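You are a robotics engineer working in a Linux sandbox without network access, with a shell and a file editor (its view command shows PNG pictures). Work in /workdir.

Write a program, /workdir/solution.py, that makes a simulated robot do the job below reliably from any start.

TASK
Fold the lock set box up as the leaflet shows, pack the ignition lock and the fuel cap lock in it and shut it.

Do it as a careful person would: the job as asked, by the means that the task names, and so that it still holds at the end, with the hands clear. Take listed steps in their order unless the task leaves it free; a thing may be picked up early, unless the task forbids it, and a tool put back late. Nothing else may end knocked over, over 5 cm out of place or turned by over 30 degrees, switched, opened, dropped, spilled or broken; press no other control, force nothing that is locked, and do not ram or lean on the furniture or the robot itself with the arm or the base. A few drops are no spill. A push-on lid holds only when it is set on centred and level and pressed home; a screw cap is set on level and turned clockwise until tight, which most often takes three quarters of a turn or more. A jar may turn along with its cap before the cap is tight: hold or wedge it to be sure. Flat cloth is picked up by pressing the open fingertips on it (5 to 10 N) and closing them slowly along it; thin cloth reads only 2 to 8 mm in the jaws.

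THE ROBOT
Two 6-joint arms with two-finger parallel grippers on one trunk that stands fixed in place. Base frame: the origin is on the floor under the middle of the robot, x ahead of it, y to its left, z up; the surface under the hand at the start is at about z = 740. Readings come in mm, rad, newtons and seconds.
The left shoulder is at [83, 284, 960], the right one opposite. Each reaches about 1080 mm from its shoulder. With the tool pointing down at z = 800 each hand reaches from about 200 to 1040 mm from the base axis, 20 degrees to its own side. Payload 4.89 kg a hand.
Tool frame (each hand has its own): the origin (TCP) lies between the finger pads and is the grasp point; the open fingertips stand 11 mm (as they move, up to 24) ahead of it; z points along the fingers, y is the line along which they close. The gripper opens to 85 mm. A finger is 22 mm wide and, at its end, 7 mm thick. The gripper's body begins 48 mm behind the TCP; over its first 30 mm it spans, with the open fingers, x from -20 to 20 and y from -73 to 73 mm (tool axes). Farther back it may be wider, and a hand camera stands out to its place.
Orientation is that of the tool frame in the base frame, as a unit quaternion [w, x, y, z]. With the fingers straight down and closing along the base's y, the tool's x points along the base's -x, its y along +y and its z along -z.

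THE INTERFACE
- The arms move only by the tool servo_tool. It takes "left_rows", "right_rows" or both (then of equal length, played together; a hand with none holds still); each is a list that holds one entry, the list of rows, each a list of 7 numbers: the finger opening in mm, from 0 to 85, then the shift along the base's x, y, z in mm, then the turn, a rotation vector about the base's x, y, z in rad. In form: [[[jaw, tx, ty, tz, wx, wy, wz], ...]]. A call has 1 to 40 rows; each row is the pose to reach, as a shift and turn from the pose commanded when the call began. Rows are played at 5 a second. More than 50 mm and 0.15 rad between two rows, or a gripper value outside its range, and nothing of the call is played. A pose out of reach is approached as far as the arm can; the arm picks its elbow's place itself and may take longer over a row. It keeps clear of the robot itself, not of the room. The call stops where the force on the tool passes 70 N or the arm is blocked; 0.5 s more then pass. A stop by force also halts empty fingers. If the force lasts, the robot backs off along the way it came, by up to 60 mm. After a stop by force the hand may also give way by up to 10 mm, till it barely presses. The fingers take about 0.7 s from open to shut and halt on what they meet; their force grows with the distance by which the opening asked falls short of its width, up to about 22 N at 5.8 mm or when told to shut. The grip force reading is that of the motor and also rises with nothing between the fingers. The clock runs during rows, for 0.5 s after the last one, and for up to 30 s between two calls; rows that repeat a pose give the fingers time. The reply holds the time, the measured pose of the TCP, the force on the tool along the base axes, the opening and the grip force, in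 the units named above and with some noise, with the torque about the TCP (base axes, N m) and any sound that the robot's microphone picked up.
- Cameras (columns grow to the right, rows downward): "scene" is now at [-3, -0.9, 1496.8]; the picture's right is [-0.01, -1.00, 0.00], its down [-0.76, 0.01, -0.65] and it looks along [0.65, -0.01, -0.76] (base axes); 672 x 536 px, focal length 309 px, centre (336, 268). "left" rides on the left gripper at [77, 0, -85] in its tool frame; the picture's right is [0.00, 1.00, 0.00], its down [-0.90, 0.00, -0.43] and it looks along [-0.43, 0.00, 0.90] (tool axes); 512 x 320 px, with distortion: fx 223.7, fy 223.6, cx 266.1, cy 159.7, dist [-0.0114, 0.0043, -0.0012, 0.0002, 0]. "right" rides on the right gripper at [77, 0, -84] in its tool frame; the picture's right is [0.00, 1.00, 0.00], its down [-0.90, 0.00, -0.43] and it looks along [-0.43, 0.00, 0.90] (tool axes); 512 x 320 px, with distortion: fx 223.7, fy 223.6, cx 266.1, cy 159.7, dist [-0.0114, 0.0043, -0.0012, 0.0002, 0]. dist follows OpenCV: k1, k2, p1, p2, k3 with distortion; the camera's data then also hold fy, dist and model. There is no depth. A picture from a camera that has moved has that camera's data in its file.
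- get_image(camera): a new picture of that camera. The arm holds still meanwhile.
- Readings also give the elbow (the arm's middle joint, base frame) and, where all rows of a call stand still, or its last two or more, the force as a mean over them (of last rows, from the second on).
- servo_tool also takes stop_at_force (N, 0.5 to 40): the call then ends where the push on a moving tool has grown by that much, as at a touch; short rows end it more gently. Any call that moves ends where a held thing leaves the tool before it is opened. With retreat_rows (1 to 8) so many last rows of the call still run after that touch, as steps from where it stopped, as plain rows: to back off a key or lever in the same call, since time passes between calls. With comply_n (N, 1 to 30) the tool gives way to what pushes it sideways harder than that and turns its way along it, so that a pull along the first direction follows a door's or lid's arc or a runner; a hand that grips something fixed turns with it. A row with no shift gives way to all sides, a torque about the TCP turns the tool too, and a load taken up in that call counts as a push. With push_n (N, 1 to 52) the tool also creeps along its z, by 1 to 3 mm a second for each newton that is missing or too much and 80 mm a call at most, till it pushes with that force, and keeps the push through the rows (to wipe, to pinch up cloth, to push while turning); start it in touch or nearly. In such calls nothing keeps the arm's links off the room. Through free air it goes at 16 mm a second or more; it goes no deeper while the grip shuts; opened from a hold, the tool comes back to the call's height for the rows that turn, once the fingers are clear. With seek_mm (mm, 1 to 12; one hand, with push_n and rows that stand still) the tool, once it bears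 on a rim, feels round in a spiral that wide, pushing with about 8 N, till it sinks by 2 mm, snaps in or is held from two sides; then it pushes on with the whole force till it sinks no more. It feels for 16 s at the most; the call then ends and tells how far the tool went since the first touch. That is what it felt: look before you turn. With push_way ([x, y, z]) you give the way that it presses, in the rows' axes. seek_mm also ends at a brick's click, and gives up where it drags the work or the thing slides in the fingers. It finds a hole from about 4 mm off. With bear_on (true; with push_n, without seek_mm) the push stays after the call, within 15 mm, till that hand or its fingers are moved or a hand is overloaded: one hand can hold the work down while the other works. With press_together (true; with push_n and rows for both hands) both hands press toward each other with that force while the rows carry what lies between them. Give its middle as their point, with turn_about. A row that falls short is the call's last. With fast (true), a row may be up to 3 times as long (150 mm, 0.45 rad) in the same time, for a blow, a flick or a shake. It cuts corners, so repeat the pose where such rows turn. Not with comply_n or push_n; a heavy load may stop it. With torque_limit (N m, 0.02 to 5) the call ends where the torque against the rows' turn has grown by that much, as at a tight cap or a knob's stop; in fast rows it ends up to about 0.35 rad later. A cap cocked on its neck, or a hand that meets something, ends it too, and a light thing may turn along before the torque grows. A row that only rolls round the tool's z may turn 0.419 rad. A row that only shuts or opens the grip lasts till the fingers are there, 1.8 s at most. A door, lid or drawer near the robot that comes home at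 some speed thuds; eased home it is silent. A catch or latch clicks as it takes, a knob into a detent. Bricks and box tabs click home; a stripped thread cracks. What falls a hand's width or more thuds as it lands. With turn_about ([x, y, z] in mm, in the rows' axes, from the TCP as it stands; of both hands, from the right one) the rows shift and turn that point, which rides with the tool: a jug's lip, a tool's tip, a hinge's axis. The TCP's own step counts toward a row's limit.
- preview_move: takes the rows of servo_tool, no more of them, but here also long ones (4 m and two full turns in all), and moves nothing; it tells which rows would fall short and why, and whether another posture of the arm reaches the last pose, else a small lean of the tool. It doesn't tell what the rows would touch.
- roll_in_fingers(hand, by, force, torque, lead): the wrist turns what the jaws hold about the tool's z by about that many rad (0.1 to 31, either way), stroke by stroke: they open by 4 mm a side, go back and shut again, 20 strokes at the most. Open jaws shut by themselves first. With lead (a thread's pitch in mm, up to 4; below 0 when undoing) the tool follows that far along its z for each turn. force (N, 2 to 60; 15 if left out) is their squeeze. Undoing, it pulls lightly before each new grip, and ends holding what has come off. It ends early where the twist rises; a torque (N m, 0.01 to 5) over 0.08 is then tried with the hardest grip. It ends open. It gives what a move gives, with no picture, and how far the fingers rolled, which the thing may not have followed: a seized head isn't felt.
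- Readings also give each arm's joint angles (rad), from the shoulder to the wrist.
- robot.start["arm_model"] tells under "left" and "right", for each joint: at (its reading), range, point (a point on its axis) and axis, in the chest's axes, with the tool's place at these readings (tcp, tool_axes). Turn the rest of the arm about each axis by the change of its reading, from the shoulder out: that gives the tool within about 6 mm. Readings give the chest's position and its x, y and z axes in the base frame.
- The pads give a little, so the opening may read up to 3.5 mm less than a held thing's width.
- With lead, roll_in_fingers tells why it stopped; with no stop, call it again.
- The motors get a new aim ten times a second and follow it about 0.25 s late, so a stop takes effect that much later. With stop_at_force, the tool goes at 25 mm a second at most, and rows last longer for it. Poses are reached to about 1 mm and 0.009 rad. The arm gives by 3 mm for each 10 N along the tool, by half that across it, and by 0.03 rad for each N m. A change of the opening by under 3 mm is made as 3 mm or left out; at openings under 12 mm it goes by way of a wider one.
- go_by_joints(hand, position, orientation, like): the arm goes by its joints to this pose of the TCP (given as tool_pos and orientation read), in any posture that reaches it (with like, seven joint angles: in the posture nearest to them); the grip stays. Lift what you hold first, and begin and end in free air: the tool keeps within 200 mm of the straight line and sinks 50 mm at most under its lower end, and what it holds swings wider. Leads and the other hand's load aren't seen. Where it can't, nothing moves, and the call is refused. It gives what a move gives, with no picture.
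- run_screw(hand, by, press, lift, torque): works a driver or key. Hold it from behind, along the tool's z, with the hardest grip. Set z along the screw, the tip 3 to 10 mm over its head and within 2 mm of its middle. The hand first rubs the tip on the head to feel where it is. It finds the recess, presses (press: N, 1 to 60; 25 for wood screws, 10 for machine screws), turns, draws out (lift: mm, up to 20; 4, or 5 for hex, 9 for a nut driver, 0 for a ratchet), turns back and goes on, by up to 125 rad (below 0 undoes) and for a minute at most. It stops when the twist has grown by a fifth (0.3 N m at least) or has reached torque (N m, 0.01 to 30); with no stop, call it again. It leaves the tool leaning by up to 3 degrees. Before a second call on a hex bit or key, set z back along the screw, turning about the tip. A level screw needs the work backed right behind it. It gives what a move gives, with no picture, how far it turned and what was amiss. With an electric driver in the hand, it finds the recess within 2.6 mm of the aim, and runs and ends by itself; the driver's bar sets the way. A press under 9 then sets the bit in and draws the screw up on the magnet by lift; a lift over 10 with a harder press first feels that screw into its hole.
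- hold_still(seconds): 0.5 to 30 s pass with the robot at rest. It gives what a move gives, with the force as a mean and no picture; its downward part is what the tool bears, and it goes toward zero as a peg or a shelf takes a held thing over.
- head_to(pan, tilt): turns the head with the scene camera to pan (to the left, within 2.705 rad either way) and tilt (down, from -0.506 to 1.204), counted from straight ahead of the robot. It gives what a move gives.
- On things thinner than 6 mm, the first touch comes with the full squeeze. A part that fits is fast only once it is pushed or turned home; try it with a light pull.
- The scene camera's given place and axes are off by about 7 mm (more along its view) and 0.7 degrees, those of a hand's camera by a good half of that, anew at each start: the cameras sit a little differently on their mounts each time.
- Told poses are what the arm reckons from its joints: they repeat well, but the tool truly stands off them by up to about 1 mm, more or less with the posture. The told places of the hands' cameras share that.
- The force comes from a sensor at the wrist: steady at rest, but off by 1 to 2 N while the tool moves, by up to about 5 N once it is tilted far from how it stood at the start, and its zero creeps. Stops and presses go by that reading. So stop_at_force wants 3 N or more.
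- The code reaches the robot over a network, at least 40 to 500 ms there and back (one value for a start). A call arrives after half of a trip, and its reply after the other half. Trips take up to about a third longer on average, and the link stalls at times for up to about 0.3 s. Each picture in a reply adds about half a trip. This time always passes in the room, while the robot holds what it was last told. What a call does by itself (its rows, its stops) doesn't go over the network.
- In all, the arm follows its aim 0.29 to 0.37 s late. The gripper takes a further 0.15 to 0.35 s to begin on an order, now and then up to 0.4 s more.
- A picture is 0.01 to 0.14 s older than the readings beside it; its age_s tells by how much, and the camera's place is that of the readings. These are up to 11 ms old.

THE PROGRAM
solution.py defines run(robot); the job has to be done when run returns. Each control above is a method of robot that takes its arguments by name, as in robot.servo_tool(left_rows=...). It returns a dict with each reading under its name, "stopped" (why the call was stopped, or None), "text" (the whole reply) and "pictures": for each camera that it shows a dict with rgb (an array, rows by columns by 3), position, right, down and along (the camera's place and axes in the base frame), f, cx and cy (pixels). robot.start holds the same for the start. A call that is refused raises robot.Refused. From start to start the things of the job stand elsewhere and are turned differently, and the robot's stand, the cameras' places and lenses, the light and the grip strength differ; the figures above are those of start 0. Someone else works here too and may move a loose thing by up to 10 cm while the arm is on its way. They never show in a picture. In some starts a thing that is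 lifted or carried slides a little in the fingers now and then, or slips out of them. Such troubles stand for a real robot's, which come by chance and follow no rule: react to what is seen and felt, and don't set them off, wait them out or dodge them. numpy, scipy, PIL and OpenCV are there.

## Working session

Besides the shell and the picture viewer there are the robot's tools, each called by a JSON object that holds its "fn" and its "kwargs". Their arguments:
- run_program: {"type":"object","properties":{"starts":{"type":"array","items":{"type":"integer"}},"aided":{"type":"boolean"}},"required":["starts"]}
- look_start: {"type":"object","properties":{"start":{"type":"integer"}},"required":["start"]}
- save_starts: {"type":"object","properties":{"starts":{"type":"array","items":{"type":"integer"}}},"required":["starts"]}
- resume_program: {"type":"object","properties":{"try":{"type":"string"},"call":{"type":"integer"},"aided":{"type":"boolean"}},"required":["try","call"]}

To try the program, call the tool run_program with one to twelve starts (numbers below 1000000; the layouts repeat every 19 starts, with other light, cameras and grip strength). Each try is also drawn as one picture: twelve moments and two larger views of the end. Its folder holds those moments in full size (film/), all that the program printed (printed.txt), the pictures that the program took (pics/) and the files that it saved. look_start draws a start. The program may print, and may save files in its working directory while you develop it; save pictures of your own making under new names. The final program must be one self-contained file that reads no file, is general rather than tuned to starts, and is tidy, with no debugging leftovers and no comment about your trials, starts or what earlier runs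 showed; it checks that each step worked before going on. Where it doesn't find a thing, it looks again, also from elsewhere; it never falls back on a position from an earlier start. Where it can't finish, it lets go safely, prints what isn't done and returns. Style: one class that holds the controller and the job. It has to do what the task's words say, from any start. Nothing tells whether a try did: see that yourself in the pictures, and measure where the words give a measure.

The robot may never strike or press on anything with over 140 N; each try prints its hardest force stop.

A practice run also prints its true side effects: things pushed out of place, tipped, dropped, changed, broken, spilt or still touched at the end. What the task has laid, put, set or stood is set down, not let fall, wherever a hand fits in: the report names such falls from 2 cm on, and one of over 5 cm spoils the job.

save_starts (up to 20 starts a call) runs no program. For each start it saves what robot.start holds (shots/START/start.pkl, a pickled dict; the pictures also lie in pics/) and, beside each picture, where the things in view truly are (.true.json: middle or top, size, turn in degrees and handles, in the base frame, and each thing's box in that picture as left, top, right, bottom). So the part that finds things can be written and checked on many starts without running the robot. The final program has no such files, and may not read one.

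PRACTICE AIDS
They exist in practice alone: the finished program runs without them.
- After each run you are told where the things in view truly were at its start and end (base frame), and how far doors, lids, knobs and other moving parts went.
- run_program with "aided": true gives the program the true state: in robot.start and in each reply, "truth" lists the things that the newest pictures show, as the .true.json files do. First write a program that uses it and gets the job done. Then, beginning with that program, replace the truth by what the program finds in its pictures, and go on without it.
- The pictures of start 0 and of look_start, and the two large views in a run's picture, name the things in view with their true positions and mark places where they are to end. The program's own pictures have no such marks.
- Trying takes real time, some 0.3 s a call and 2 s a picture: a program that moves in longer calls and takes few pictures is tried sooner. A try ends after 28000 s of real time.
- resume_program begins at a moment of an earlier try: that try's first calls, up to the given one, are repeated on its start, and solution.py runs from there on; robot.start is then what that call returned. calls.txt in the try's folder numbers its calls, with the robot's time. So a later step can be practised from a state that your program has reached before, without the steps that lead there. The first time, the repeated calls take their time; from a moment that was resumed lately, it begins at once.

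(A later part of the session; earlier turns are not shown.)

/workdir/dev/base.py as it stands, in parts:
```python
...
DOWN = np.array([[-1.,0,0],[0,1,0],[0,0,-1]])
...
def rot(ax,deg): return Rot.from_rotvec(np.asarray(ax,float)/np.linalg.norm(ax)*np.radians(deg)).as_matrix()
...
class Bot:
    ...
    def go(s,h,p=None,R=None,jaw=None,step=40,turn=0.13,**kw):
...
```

{"fn": "run_program", "kwargs": {"starts": [0], "aided": true}}

```text
start 0: the program ran to its end; ended at 32 s after 25 calls; force stops 0; side effects: none; picture: runs/002_start0/film.png
truly, at the start (base frame, mm): lock set box middle [642.0, 36.0, 741.0], turned -38.0 degrees; ignition lock middle [626.0, -381.0, 757.0], turned 118.0 degrees; lock set box inside top [643.0, 37.0, 743.0], turned -38.0 degrees; fuel cap lock middle [712.0, 395.0, 756.0], turned 177.0 degrees; lock set box inner wall middle [550.0, -80.0, 741.0], turned to 0.0 degrees (shut 90.0, open 0.0); lock set box wall top middle [567.0, -59.0, 741.0], turned to -0.0 degrees (shut 90.0, open 0.0); lock set box front wall middle [584.0, -37.0, 741.0], turned to -0.0 degrees (shut 90.0, open 0.0); lock set box right front ear middle [674.0, -110.0, 741.0], turned to -0.0 degrees (shut 90.0, open 0.0); lock set box left front ear middle [493.0, 33.0, 741.0], turned to -0.0 degrees (shut 90.0, open 0.0); lock set box right side middle [733.0, -36.0, 741.0], turned to 0.0 degrees (shut 90.0, open 0.0); lock set box left side middle [551.0, 108.0, 741.0], turned to 0.0 degrees (shut 90.0, open 0.0); lock set box left lid wing middle [674.0, 245.0, 741.0], turned to 0.0 degrees (shut 90.0, open 0.0); lock set box lid flap middle [807.0, 243.0, 741.0], turned to 0.0 degrees (shut 90.0, open 0.0); lock set box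 back wall middle [700.0, 109.0, 741.0], turned to -0.0 degrees (shut 90.0, open 0.0); lock set box left back ear middle [609.0, 180.0, 741.0], turned to 0.0 degrees (shut 90.0, open 0.0); lock set box lid middle [755.0, 178.0, 741.0], turned to -0.0 degrees (shut 90.0, open 0.0)
truly, at the end (base frame, mm): lock set box middle [642.0, 36.0, 741.0], turned -38.0 degrees; ignition lock middle [626.0, -381.0, 757.0], turned 118.0 degrees; lock set box inside top [643.0, 37.0, 743.0], turned -38.0 degrees; fuel cap lock middle [712.0, 395.0, 756.0], turned 177.0 degrees; lock set box front wall middle [584.0, -37.0, 741.0], turned to -0.0 degrees (shut 90.0, open 0.0); lock set box wall top middle [567.0, -59.0, 741.0], turned to -0.0 degrees (shut 90.0, open 0.0); lock set box inner wall middle [550.0, -80.0, 741.0], turned to 0.0 degrees (shut 90.0, open 0.0); lock set box left front ear middle [493.0, 33.0, 741.0], turned to -0.0 degrees (shut 90.0, open 0.0); lock set box left side middle [551.0, 108.0, 741.0], turned to 0.0 degrees (shut 90.0, open 0.0); lock set box right front ear middle [674.0, -110.0, 741.0], turned to -0.0 degrees (shut 90.0, open 0.0); lock set box right side middle [733.0, -36.0, 741.0], turned to 0.0 degrees (shut 90.0, open 0.0); lock set box back wall middle [700.0, 109.0, 741.0], turned to -0.0 degrees (shut 90.0, open 0.0); lock set box left back ear middle [609.0, 180.0, 741.0], turned to 0.0 degrees (shut 90.0, open 0.0); lock set box right back ear middle [790.0, 37.0, 741.0], turned to 0.0 degrees (shut 90.0, open 0.0); lock set box lid middle [755.0, 178.0, 741.0], turned to -0.0 degrees (shut 90.0, open 0.0); lock set box left lid wing middle [674.0, 245.0, 741.0], turned to 0.0 degrees (shut 90.0, open 0.0)
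truly, parts that move: lock set box inner wall turns from 90 (shut) to 0 (open) degrees: 0 at the start, 0 to 0 on the way, 0 at the end; lock set box wall top turns from 90 (shut) to 0 (open) degrees: -0 at the start, -0 to -0 on the way, -0 at the end; lock set box front wall turns from 90 (shut) to 0 (open) degrees: -0 at the start, -0 to -0 on the way, -0 at the end; lock set box right front ear turns from 90 (shut) to 0 (open) degrees: -0 at the start, -0 to -0 on the way, -0 at the end; lock set box left front ear turns from 90 (shut) to 0 (open) degrees: -0 at the start, -0 to -0 on the way, -0 at the end; lock set box right side turns from 90 (shut) to 0 (open) degrees: 0 at the start, 0 to 0 on the way, 0 at the end; lock set box left side turns from 90 (shut) to 0 (open) degrees: 0 at the start, 0 to 0 on the way, 0 at the end; lock set box left lid wing turns from 90 (shut) to 0 (open) degrees: 0 at the start, 0 to 0 on the way, 0 at the end
/workdir/runs/002_start0 ['Refused', 'start']
time: 4.7
left_tool_pos: [499.9, 399.8, 1049.6]
left_orientation: [0.0, 0.0, 1.0, 0.0]
left_contact_force: [0.1, 0.1, 1.0]
left_ft_torque: [0.0, 0.01, 0.01]
left_gripper_width: 85.2
left_grip_force: 0.1
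left_joint angles: [-0.264, -0.147, 0.0, 1.946, 1.799, 1.571, -0.264]
left_elbow: [2.0, 397.1, 1380.2]
right_tool_pos: [799.2, 49.7, 1000.5]
right_orientation: [0.422, -0.001, 0.907, 0.0]
right_contact_force: [-1.4, -1.5, 1.3]
right_ft_torque: [0.11, 0.05, 0.14]
right_gripper_width: 85.2
right_grip_force: 0.0
right_joint angles: [0.517, 0.771, 0.0, 1.278, 2.852, 1.958, 0.349]
right_elbow: [314.0, -266.9, 1264.8]
right joints allow a turn about the tool's z of: [2.618, -3.316]
chest position: [0.1, -0.0, 959.8]
chest axes: [[1.0, 0.0001, 0.0], [-0.0001, 1.0, -0.0001], [0.0, 0.0001, 1.0]]
head pan, tilt: [-0.01, 0.86]
dict_keys([])
taken
taken
```

```bash
cd /workdir; ls runs/002_start0 runs/002_start0/*/; cat runs/002_start0/calls.txt | head -30
```

```text
runs/002_start0:
calls.txt
film
film.png
pics
printed.txt
solution.py

runs/002_start0/film/:
00_0s.png
01_5s.png
02_5s.png
03_11s.png
04_17s.png
05_17s.png
06_23s.png
07_23s.png
08_29s.png
09_32s.png
10_32s.png
11_32s.png

runs/002_start0/pics/:
000_left.json
000_left.png
000_right.json
000_right.png
000_scene.json
000_scene.png
003_right.json
003_right.png
006_right.json
006_right.png
008_right.json
008_right.png
011_right.json
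011_right.png
013_right.json
013_right.png
015_right.json
015_right.png
018_right.json
018_right.png
022_right.json
022_right.png
024_right.json
024_right.png
027_right.json
027_right.png
029_right.json
029_right.png
030_scene.json
030_scene.png
1 1.9 s servo_tool
2 4.7 s servo_tool
3 5.2 s get_image
4 7.1 s servo_tool
5 7.4 s get_image
6 8.9 s servo_tool
7 9.3 s get_image
8 11.0 s servo_tool
9 11.3 s get_image
10 12.9 s servo_tool
11 13.2 s get_image
12 14.8 s servo_tool
13 15.2 s get_image
14 16.7 s servo_tool
15 17.0 s get_image
16 20.7 s servo_tool
17 23.4 s servo_tool
18 23.7 s get_image
19 25.9 s servo_tool
20 26.3 s get_image
21 28.7 s servo_tool
22 29.0 s get_image
23 31.4 s servo_tool
24 31.7 s get_image
25 32.2 s get_image
```

```bash
cd /workdir; cat > dev/mont.py <<'E'
import sys
from PIL import Image, ImageDraw
def mont(files,out,cols=2,scale=1.5,crop=None):
    ims=[Image.open(f).convert('RGB') for f in files]
    if crop: ims=[i.crop(crop) for i in ims]
    w=int(max(i.width for i in ims)*scale);h=int(max(i.height for i in ims)*scale)
    W=Image.new('RGB',(w*cols,h*((len(ims)+cols-1)//cols)))
    for j,(f,i) in enumerate(zip(files,ims)):
        i=i.resize((int(i.width*scale),int(i.height*scale)),Image.LANCZOS)
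        ImageDraw.Draw(i).text((4,4),f.split('/')[-1],fill=(255,0,0))
        W.paste(i,((j%cols)*w,(j//cols)*h))
    W.save(out)
if __name__=='__main__':
    mont(sys.argv[4:],sys.argv[1],int(sys.argv[2]),float(sys.argv[3]))
E
P=runs/002_start0/pics; python3 dev/mont.py v/a.png 2 1.5 $P/003_right.png $P/006_right.png $P/011_right.png $P/015_right.png  $P/008_right.png $P/013_right.png
```

```text
(no output)
```

View /workdir/v/a.png

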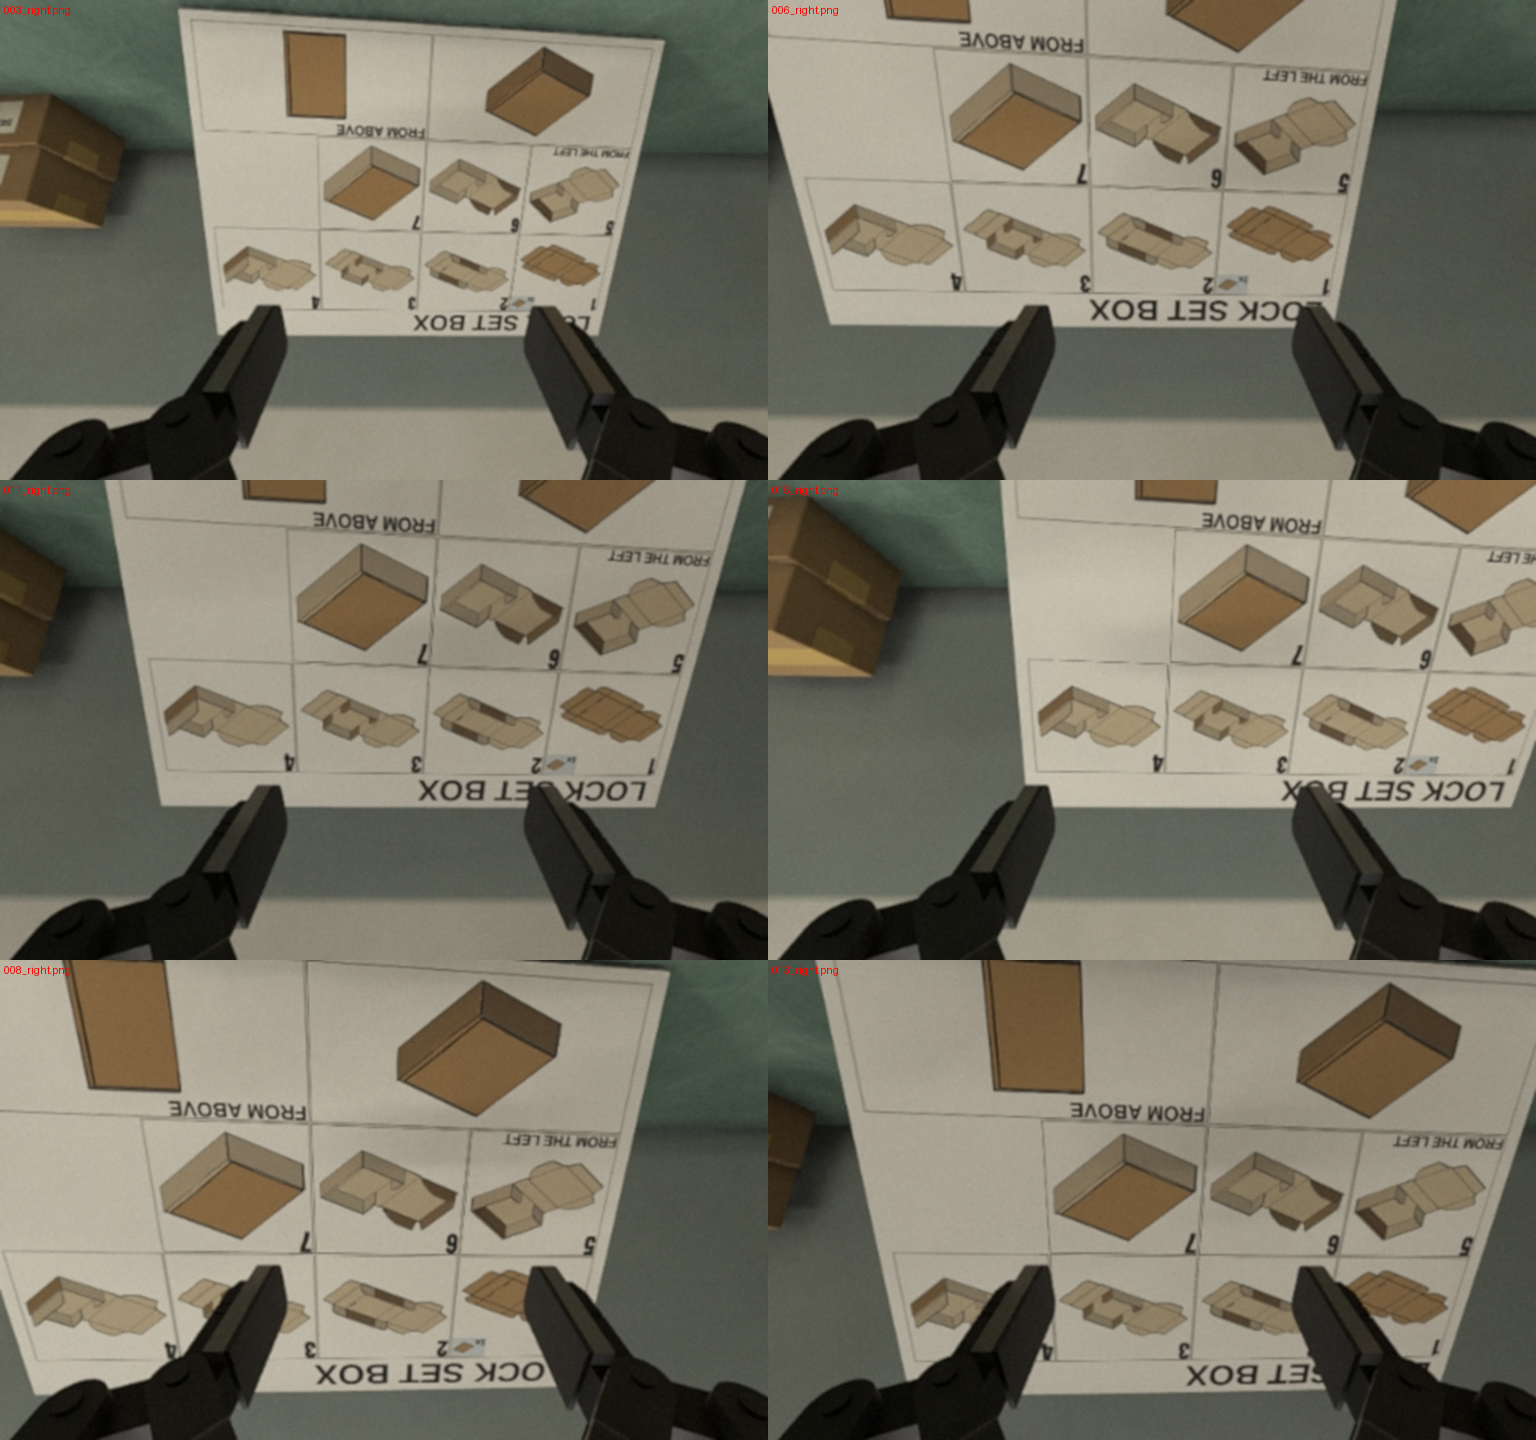

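```bash
cd /workdir; python3 - <<'E'
from PIL import Image
P='runs/002_start0/pics/'
a=Image.open(P+'013_right.png').crop((70,100,480,290)).rotate(180).resize((1640,760),Image.BICUBIC)
b=Image.open(P+'011_right.png').crop((90,115,460,200)).rotate(180).resize((1640,377),Image.BICUBIC)
W=Image.new('RGB',(1640,860));W.paste(b,(0,0));W.paste(a.crop((0,277,1640,760)),(0,377));W.save('v/a.png')
E
P=runs/002_start0/pics; python3 dev/mont.py v/b.png 2 1.5 $P/022_right.png $P/024_right.png $P/027_right.png $P/029_right.png
```

```text
(no output)
```

View /workdir/v/a.png

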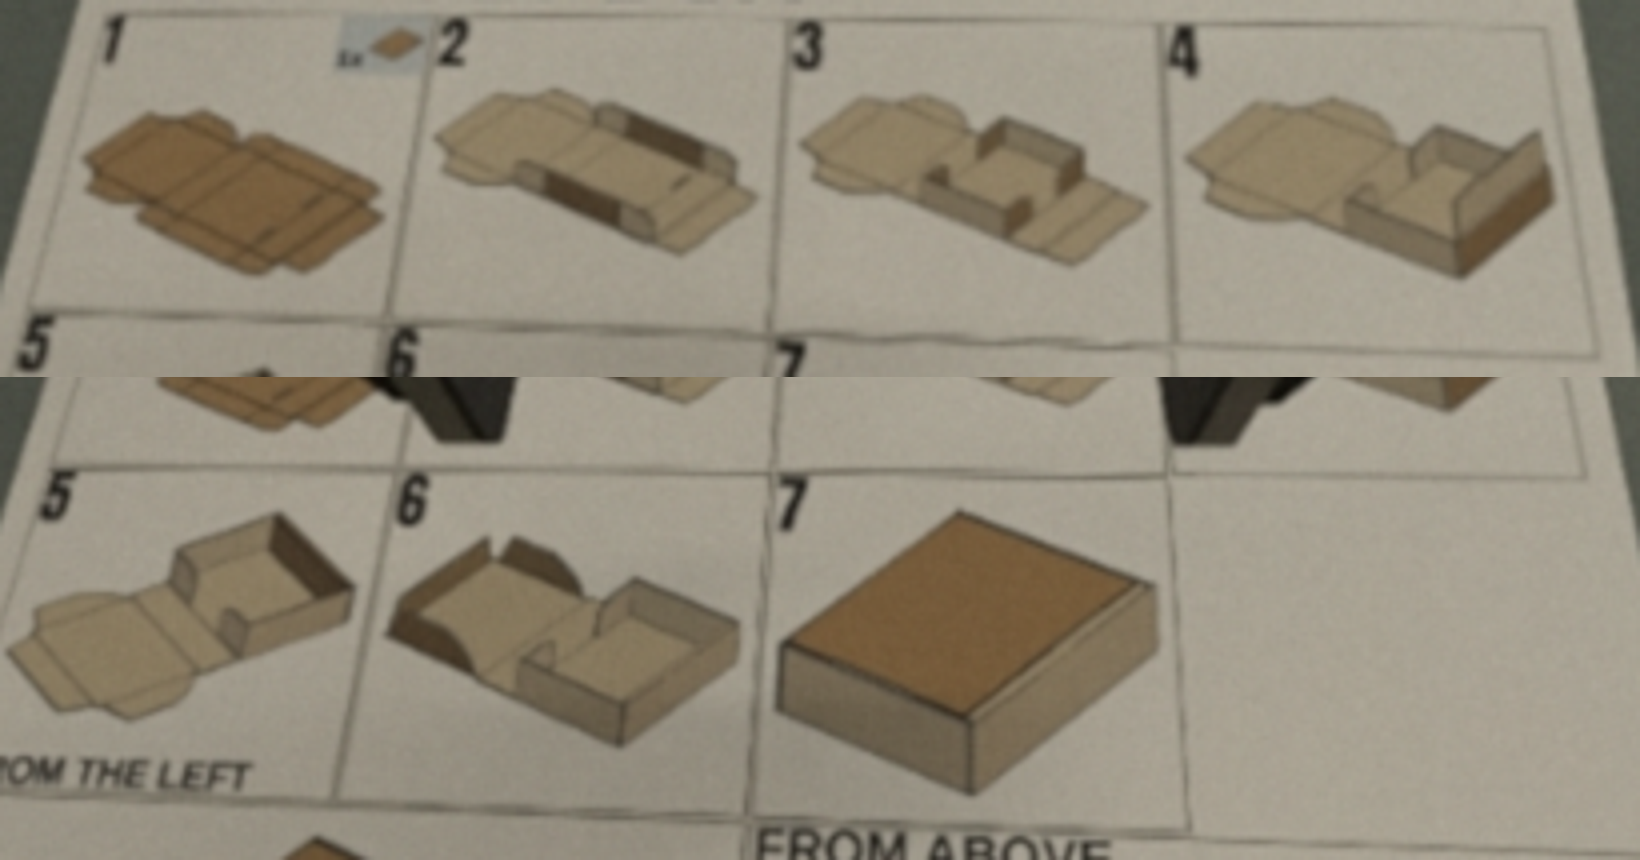

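View /workdir/v/b.png

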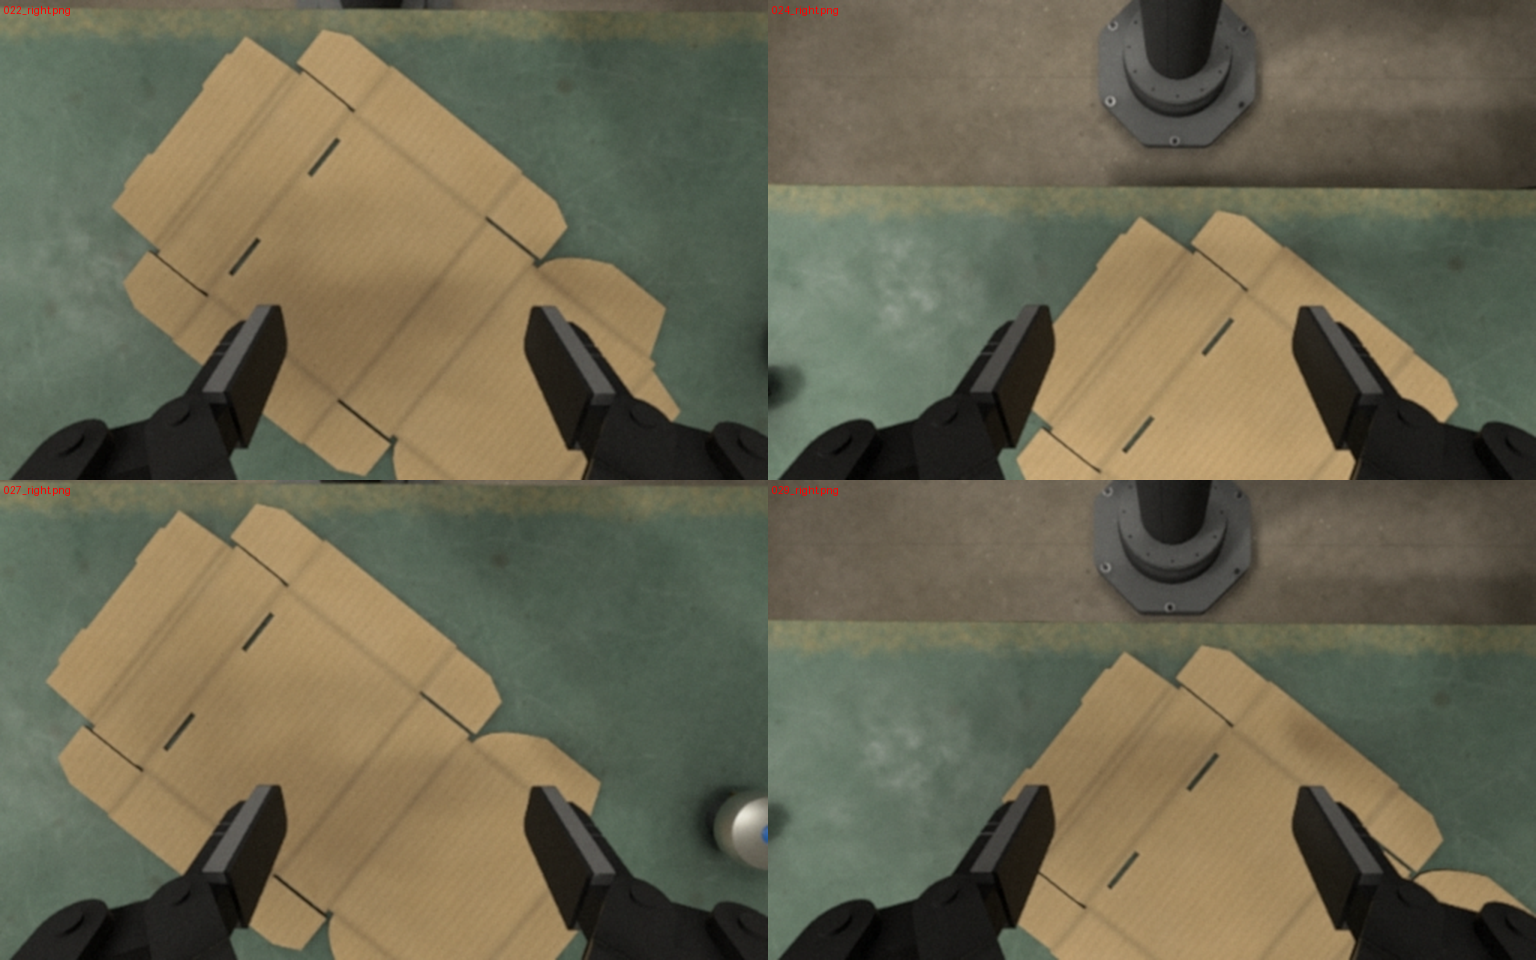

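```bash
cd /workdir; cat > dev/geo.py <<'E'
import numpy as np, json, cv2
from PIL import Image
def load(f):
    c=json.load(open(f+'.json')); c={k:(np.array(v) if isinstance(v,list) else v) for k,v in c.items()}
    c['rgb']=np.array(Image.open(f+'.png').convert('RGB')); return c
def project(c,P):
    d=np.asarray(P,float)-c['position']; z=d@c['along']; x=d@c['right']/z; y=d@c['down']/z
    if 'dist' in c:
        k1,k2,p1,p2,k3=c['dist']; r2=x*x+y*y; k=1+k1*r2+k2*r2**2+k3*r2**3
        x,y=x*k+2*p1*x*y+p2*(r2+2*x*x), y*k+p1*(r2+2*y*y)+2*p2*x*y
    return np.stack([c['cx']+c['f']*x, c['cy']+c.get('fy',c['f'])*y],-1)
E
python3 - <<'E'
import json, numpy as np, collections, sys
sys.path.insert(0,'dev')
from geo import *
acc=collections.defaultdict(list)
for i in range(19):
  for cam in ('scene','left','right'):
    t={x['name']:x for x in json.load(open(f'shots/{i}/pics/000_{cam}.true.json'))['things']}
    if not all('lock set box'+n in t for n in ('',' left side',' right side')): continue
    u=np.array(t['lock set box right side']['centre'])-t['lock set box left side']['centre']; u/=np.linalg.norm(u)
    c=np.array(t['lock set box']['centre']); R=np.array([u,np.cross([0,0,1],u),[0,0,1]])
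    for n,x in t.items():
        if 'moves' in x: acc[n].append(np.r_[R@(x['centre']-c),R@(x['pivot']-c),R@x['axis'],R@(x.get('handles',[c])[0]-c)])
        if 'inside' in n: acc[n].append(R@(x['top']-c))
np.set_printoptions(precision=1,suppress=True,linewidth=200)
for n,a in acc.items(): print(n[13:].ljust(16),np.mean(a,0),len(a))
c=np.array([642,36,743.]);a=np.radians(-38.3);U=np.array([np.cos(a),np.sin(a),0]);V=np.cross([0,0,1],U)
s=3
vv,uu=np.meshgrid(np.arange(-190,290,1/s),np.arange(-160,160,1/s))
P=c+uu[...,None]*U+vv[...,None]*V
cam=load('runs/002_start0/pics/022_right'); m=project(cam,P).astype('f4')
im=cv2.remap(cam['rgb'],m[...,0],m[...,1],cv2.INTER_CUBIC)
cam=load('shots/0/pics/000_left'); m=project(cam,P).astype('f4')
im2=cv2.remap(cam['rgb'],m[...,0],m[...,1],cv2.INTER_CUBIC)
im[:,(170+190)*s:]=im2[:,(170+190)*s:]
for v in range(-180,290,20):
    cv2.putText(im,str(v),((v+190)*s-12,12),0,.4,(255,255,0))
    for u in range(-160,160,20): cv2.circle(im,((v+190)*s,(u+160)*s),1,(255,0,0),-1)
for u in range(-160,160,20): cv2.putText(im,str(u),(0,(u+160)*s+4),0,.4,(255,255,0))
Image.fromarray(im).save('v/a.png')
E
```

```text
inside           [-0.1  1.9  2. ] 33
inner wall       [   0.1 -147.5    0.     0.1 -123.8    0.    -1.     0.     0.     0.2 -163.     0. ] 33
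wall top         [   0.1 -120.7    0.     0.  -117.     0.    -1.     0.     0.     0.     0.     0. ] 33
front wall       [  0.3 -93.    0.    0.2 -68.9   0.   -1.    0.    0.    0.    0.    0. ] 24
right front ear  [ 115.7  -94.8    0.   116.3  -65.4    0.    -1.     0.     0.   111.4 -117.5    0. ] 30
left front ear   [-115.3  -94.7    0.  -116.1  -65.5    0.    -1.     0.     0.  -105.7 -117.7    0. ] 27
right side       [115.8   0.2   0.   91.6   0.2   0.   -0.   -1.    0.    0.    0.    0. ] 33
left side        [-115.7    0.2    0.   -91.3    0.1    0.     0.     1.     0.     0.     0.     0. ] 33
left lid wing    [-105.   184.2    0.   -86.8  181.6    0.     0.     1.     0.  -119.   195.5    0. ] 27
lid flap         [  0.3 264.8   0.   -0.  245.1   0.    1.   -0.    0.    0.2 277.1   0. ] 24
back wall        [ 0.  93.5  0.   0.1 69.2  0.   1.  -0.   0.   0.   0.   0. ] 33
left back ear    [-115.4   92.9    0.  -116.    65.8    0.     1.    -0.     0.  -105.9  113.2    0. ] 30
lid              [  0.  181.3   0.    0.2 117.1   0.    1.   -0.    0.    0.    0.    0. ] 27
right back ear   [115.7  92.7   0.  116.4  66.    0.    1.   -0.    0.  111.4 113.3   0. ] 21
right lid wing   [105.  184.3   0.   87.1 181.3   0.   -0.   -1.    0.  119.2 195.4   0. ] 21
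```

View /workdir/v/a.png

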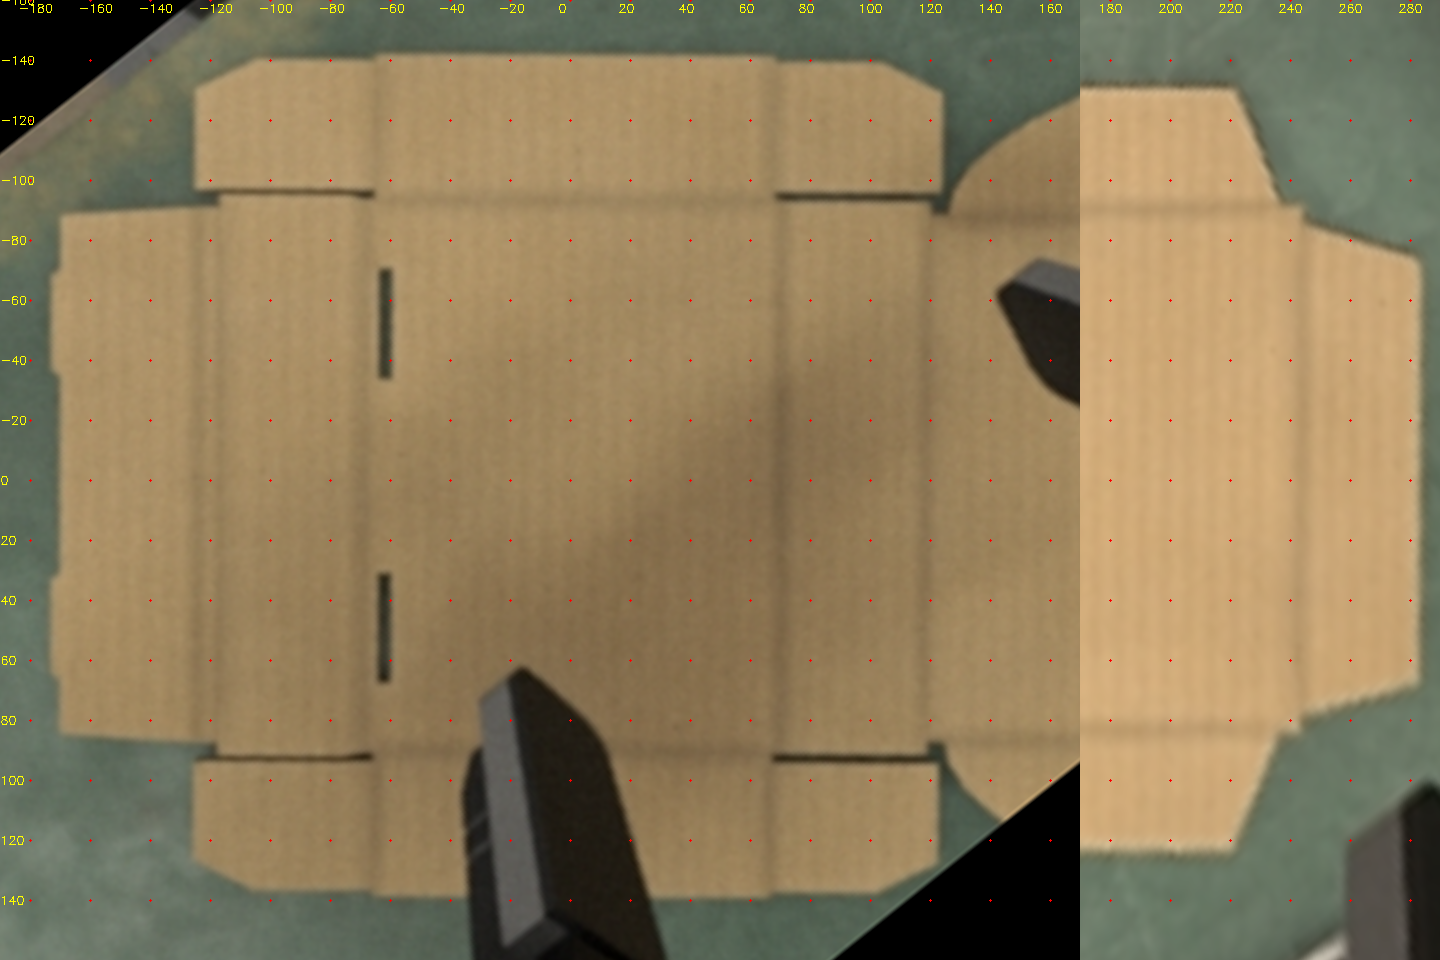

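```bash
cd /workdir; python3 -c "
from PIL import Image
print(Image.open('runs/002_start0/film.png').size, Image.open('runs/002_start0/film/04_17s.png').size)"; pip list 2>/dev/null | head -40
```

```text
(1280, 1000) (640, 400)
```

View /workdir/runs/002_start0/film.png

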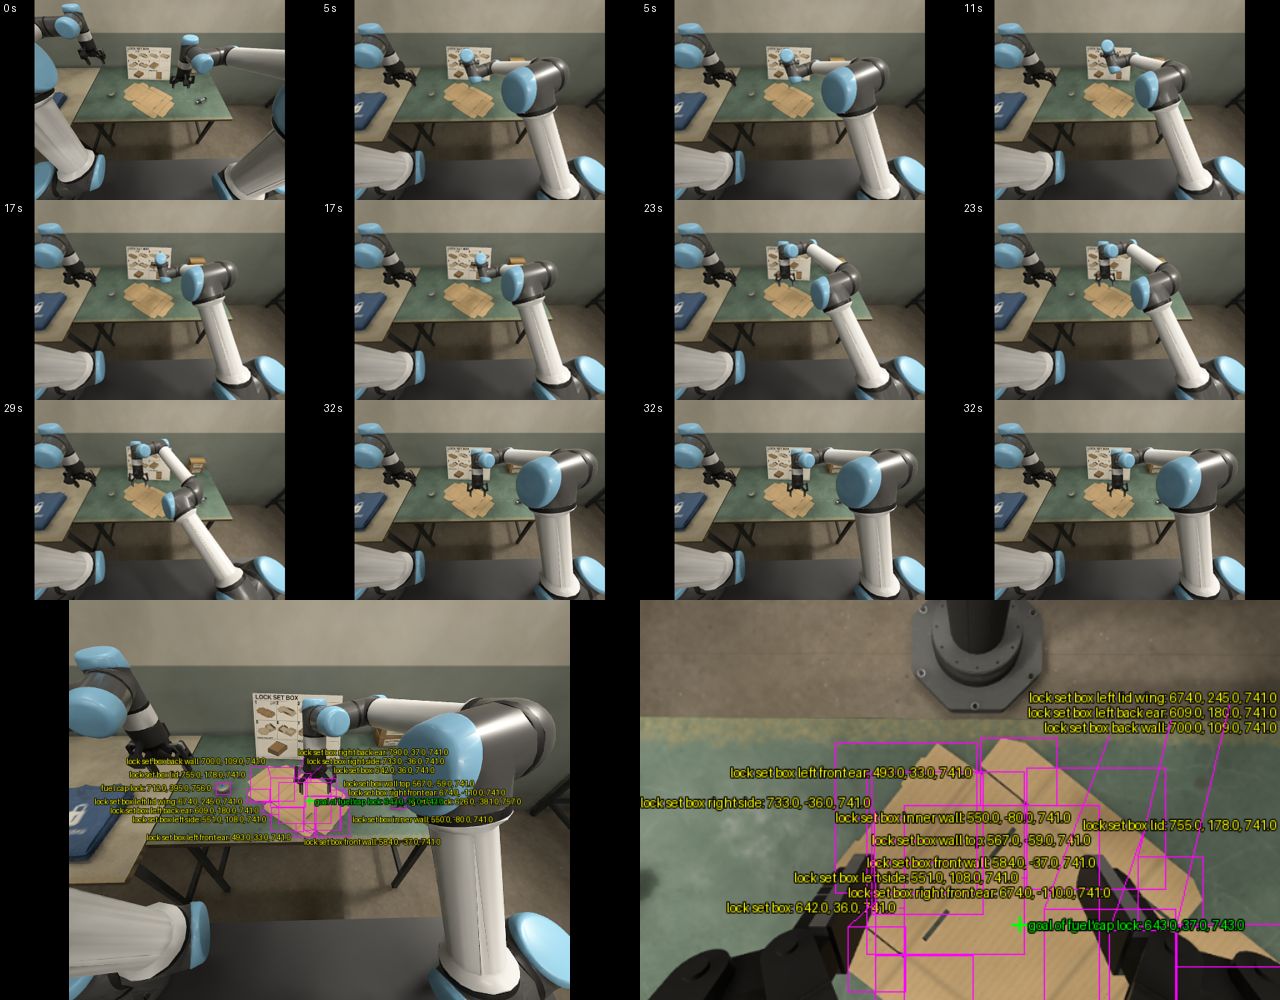

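```bash
cd /workdir; cat >> dev/base.py <<'E'
LOG=open('log.txt','w')
def log(*a):
    print(*a,file=LOG); LOG.flush()
np.set_printoptions(precision=1,suppress=True,linewidth=200)
def st(r,h): 
    return f"{h[0]} p{np.array(r[h+'_tool_pos'])} F{np.array(r[h+'_contact_force'])} T{r[h+'_ft_torque']} w{r[h+'_gripper_width']} g{r[h+'_grip_force']}"+(f" STOP {r['stopped']}" if r['stopped'] else '')
def angles(r):
    return {t['name'][13:]:t['now'] for t in r.get('truth',[]) if 'now' in t}
E
cat dev/base.py > solution.py; cat >> solution.py <<'E'
def run(robot):
    b=Bot(robot)
    b.go('right',[600,-100,1000],DOWN)
    RL=rot(Z,-25.4)@rot(X,-90)@DOWN
    cam=np.array([600,130,1070.])
    b.go('left',cam-RL@np.array([77,0,-85]),RL)
    for a,j in ((0,85),(90,85),(90,40),(90,0),(0,0)):
        b.go('right',[600,-100,1000],rot(Z,-a)@DOWN,jaw=j); b.go('right');robot.get_image(camera='left')
    cam=np.array([600,30,1030.])
    b.go('left',cam-RL@np.array([77,0,-85]),RL)
    for a,j in ((0,0),(90,0),(90,30)):
        b.go('right',[580,-100,1030],rot(Z,-a)@DOWN,jaw=j); b.go('right');robot.get_image(camera='left')
    b.go('left',[600,300,1050],DOWN)
    for j in (0,20,50,85):
        b.go('right',[600,-220,780],DOWN,jaw=j)
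        r=b.go('right',[600,-220,740],stop_at_force=4)
        log(j,st(r,'right'))
        r=robot.hold_still(seconds=.5); log(j,st(r,'right'))
    log(r['text']); log(r.keys()); log(r['truth'])
E
```

```text
(no output)
```

{"fn": "run_program", "kwargs": {"starts": [0], "aided": true}}

```text
start 0: the program ran to its end; ended at 66 s after 40 calls; force stops 0; side effects: none; picture: runs/003_start0/film.png
truly, at the start (base frame, mm): lock set box middle [642.0, 36.0, 741.0], turned -38.0 degrees; ignition lock middle [626.0, -381.0, 757.0], turned 118.0 degrees; lock set box inside top [643.0, 37.0, 743.0], turned -38.0 degrees; fuel cap lock middle [712.0, 395.0, 756.0], turned 177.0 degrees; lock set box inner wall middle [550.0, -80.0, 741.0], turned to 0.0 degrees (shut 90.0, open 0.0); lock set box wall top middle [567.0, -59.0, 741.0], turned to -0.0 degrees (shut 90.0, open 0.0); lock set box front wall middle [584.0, -37.0, 741.0], turned to -0.0 degrees (shut 90.0, open 0.0); lock set box right front ear middle [674.0, -110.0, 741.0], turned to -0.0 degrees (shut 90.0, open 0.0); lock set box left front ear middle [493.0, 33.0, 741.0], turned to -0.0 degrees (shut 90.0, open 0.0); lock set box right side middle [733.0, -36.0, 741.0], turned to 0.0 degrees (shut 90.0, open 0.0); lock set box left side middle [551.0, 108.0, 741.0], turned to 0.0 degrees (shut 90.0, open 0.0); lock set box left lid wing middle [674.0, 245.0, 741.0], turned to 0.0 degrees (shut 90.0, open 0.0); lock set box lid flap middle [807.0, 243.0, 741.0], turned to 0.0 degrees (shut 90.0, open 0.0); lock set box back wall middle [700.0, 109.0, 741.0], turned to -0.0 degrees (shut 90.0, open 0.0); lock set box left back ear middle [609.0, 180.0, 741.0], turned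 to 0.0 degrees (shut 90.0, open 0.0); lock set box lid middle [755.0, 178.0, 741.0], turned to -0.0 degrees (shut 90.0, open 0.0)
truly, at the end (base frame, mm): lock set box middle [642.0, 36.0, 741.0], turned -38.0 degrees; ignition lock middle [626.0, -381.0, 757.0], turned 118.0 degrees; lock set box inside top [643.0, 37.0, 743.0], turned -38.0 degrees; fuel cap lock middle [712.0, 395.0, 756.0], turned 177.0 degrees; lock set box right front ear middle [674.0, -110.0, 741.0], turned to -0.0 degrees (shut 90.0, open 0.0); lock set box inner wall middle [550.0, -80.0, 741.0], turned to 0.0 degrees (shut 90.0, open 0.0); lock set box wall top middle [567.0, -59.0, 741.0], turned to -0.0 degrees (shut 90.0, open 0.0); lock set box front wall middle [584.0, -37.0, 741.0], turned to -0.0 degrees (shut 90.0, open 0.0); lock set box right side middle [733.0, -36.0, 741.0], turned to 0.0 degrees (shut 90.0, open 0.0); lock set box left front ear middle [493.0, 33.0, 741.0], turned to -0.0 degrees (shut 90.0, open 0.0); lock set box right back ear middle [790.0, 37.0, 741.0], turned to 0.0 degrees (shut 90.0, open 0.0); lock set box left lid wing middle [674.0, 245.0, 741.0], turned to 0.0 degrees (shut 90.0, open 0.0); lock set box left side middle [551.0, 108.0, 741.0], turned to 0.0 degrees (shut 90.0, open 0.0); lock set box left back ear middle [609.0, 180.0, 741.0], turned to 0.0 degrees (shut 90.0, open 0.0); lock set box back wall middle [700.0, 109.0, 741.0], turned to -0.0 degrees (shut 90.0, open 0.0); lock set box lid middle [755.0, 178.0, 741.0], turned to -0.0 degrees (shut 90.0, open 0.0)
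truly, parts that move: lock set box inner wall turns from 90 (shut) to 0 (open) degrees: 0 at the start, 0 to 0 on the way, 0 at the end; lock set box wall top turns from 90 (shut) to 0 (open) degrees: -0 at the start, -0 to -0 on the way, -0 at the end; lock set box front wall turns from 90 (shut) to 0 (open) degrees: -0 at the start, -0 to -0 on the way, -0 at the end; lock set box right front ear turns from 90 (shut) to 0 (open) degrees: -0 at the start, -0 to -0 on the way, -0 at the end; lock set box left front ear turns from 90 (shut) to 0 (open) degrees: -0 at the start, -0 to -0 on the way, -0 at the end; lock set box right side turns from 90 (shut) to 0 (open) degrees: 0 at the start, 0 to 0 on the way, 0 at the end; lock set box left side turns from 90 (shut) to 0 (open) degrees: 0 at the start, 0 to 0 on the way, 0 at the end; lock set box left lid wing turns from 90 (shut) to 0 (open) degrees: 0 at the start, 0 to 0 on the way, 0 at the end
STOP stopped in row 1 (right hand): the force on the tool changed by as much as was asked; the commanded pose now lies on the row's line, as far along as the tool got
STOP stopped in row 1 (right hand): the force on the tool changed by as much as was asked; the commanded pose now lies on the row's line, as far along as the tool got
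STOP stopped in row 1 (right hand): the force on the tool changed by as much as was asked; the commanded pose now lies on the row's line, as far along as the tool got
STOP stopped in row 1 (right hand): the force on the tool changed by as much as was asked; the commanded pose now lies on the row's line, as far along as the tool got
```

```bash
cd /workdir; head -9 runs/003_start0/log.txt; tail -2 runs/003_start0/log.txt | cut -c1-900; ls runs/003_start0/pics/*left.png; python3 - <<'E'
import sys,glob
sys.path.insert(0,'dev')
from geo import *
fs=sorted(glob.glob('runs/003_start0/pics/*left.png'))[1:]
ims=[]
for k,f in enumerate(fs):
    c=load(f[:-4]); x0,z0=(600,1000) if k<5 else (580,1030)
    s,hw,z1,z2=(2,100,-30,200) if k<5 else (4,50,-30,85)
    xx,zz=np.meshgrid(np.arange(-hw,hw,1/s),np.arange(z2,z1,-1/s))
    m=project(c,np.stack([xx+x0,xx*0-100,zz+z0],-1)).astype('f4')
    im=cv2.remap(c['rgb'],m[...,0],m[...,1],cv2.INTER_CUBIC)
    im=(255*(im/255.)**.6).astype('u1')
    d=20 if k<5 else 10
    for z in range(-20,z2,d):
        cv2.putText(im,str(z),(0,int((z2-z)*s)+4),0,.35,(255,255,0))
        for x in range(-hw,hw,d): cv2.circle(im,(int((x+hw)*s),int((z2-z)*s)),1,(255,0,0) if x else (0,255,0),-1)
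    ims.append(im)
Image.fromarray(np.vstack([np.hstack(ims[:4]),np.hstack(ims[4:])])).save('v/a.png')
E
```

```text
0 r p[ 599.6 -219.8  763.7] F[ 0.4 -0.1  0.8] T[0.0, 0.04, 0.0] w0.0 g17.2 STOP stopped in row 1 (right hand): the force on the tool changed by as much as was asked; the commanded pose now lies on the row's line, as far along as the tool got
0 r p[ 599.6 -219.8  763.7] F[-0.3  0.   0.9] T[-0.03, -0.02, 0.01] w0.0 g17.7
20 r p[ 600.6 -219.7  763.9] F[0.4 0.2 1.4] T[-0.04, 0.07, 0.01] w20.0 g0.1 STOP stopped in row 1 (right hand): the force on the tool changed by as much as was asked; the commanded pose now lies on the row's line, as far along as the tool got
20 r p[ 600.5 -219.6  763.9] F[0.  0.2 1. ] T[-0.04, -0.01, 0.0] w20.0 g0.1
50 r p[ 600.  -220.   760.6] F[-0.2 -0.1  2.2] T[0.01, -0.05, 0.01] w50.0 g0.1 STOP stopped in row 1 (right hand): the force on the tool changed by as much as was asked; the commanded pose now lies on the row's line, as far along as the tool got
50 r p[ 600.  -220.   760.6] F[-0.1  0.   0.9] T[-0.01, -0.07, 0.02] w50.0 g0.1
85 r p[ 599.9 -219.9  750.8] F[0.7 0.4 1.4] T[-0.04, 0.05, 0.01] w85.2 g0.8 STOP stopped in row 1 (right hand): the force on the tool changed by as much as was asked; the commanded pose now lies on the row's line, as far along as the tool got
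85 r p[ 599.9 -219.9  750.8] F[0.5 0.4 1.2] T[-0.05, 0.0, 0.0] w85.2 g0.2
time: 65.4
dict_keys(['stopped', 'text', 'time', 'left_tool_pos', 'left_orientation', 'left_contact_force', 'left_mean force', 'left_ft_torque', 'left_gripper_width', 'left_grip_force', 'left_joint angles', 'left_elbow', 'right_tool_pos', 'right_orientation', 'right_contact_force', 'right_mean force', 'right_ft_torque', 'right_gripper_width', 'right_grip_force', 'right_joint angles', 'right_elbow', 'chest position', 'chest axes', 'head pan, tilt', 'truth', 'pictures'])
[{'name': 'lock set box', 'centre': [642.0, 36.0, 741.0], 'size': [183.0, 138.0, 3.0], 'yaw': -38.0, 'tilt': 0, 'foot_top_z': [740.0, 743.0]}, {'name': 'ignition lock', 'centre': [626.0, -381.0, 757.0], 'size': [106.0, 52.0, 34.0], 'yaw': 118.0, 'tilt': 0, 'foot_top_z': [740.0, 774.0]}, {'name': 'lock set box inside', 'top': [643.0, 37.0, 743.0], 'size': [156.0, 101.0], 'yaw': -38.0}, {'name': 'fuel cap lock', 'centre': [712.0, 395.0, 756.0], 'size': [56.0, 56.0, 32.0], 'yaw': 177.0, 'tilt': 0, 'foot_top_z': [740.0, 771.0]}, {'name': 'lock set box right front ear', 'centre': [674.0, -110.0, 741.0], 'handles': [[656.0, -126.0, 741.0]], 'moves': 'turns', 'axis': [-0.78, 0.62, 0.0], 'pivot': [692.0, -88.0, 741.0], 'now': -0.0, 'shut_open': [90.0, 0.0]}, {'name': 'lock set box inner wall', 'centre': [550.0, -80.0, 741.0], 'handles': [[541.0, -92.0, 741.0]], 'moves': 'turns', 'axis': [-0.78, 
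runs/003_start0/pics/000_left.png
runs/003_start0/pics/006_left.png
runs/003_start0/pics/010_left.png
runs/003_start0/pics/013_left.png
runs/003_start0/pics/017_left.png
runs/003_start0/pics/021_left.png
runs/003_start0/pics/026_left.png
runs/003_start0/pics/030_left.png
runs/003_start0/pics/033_left.png
```

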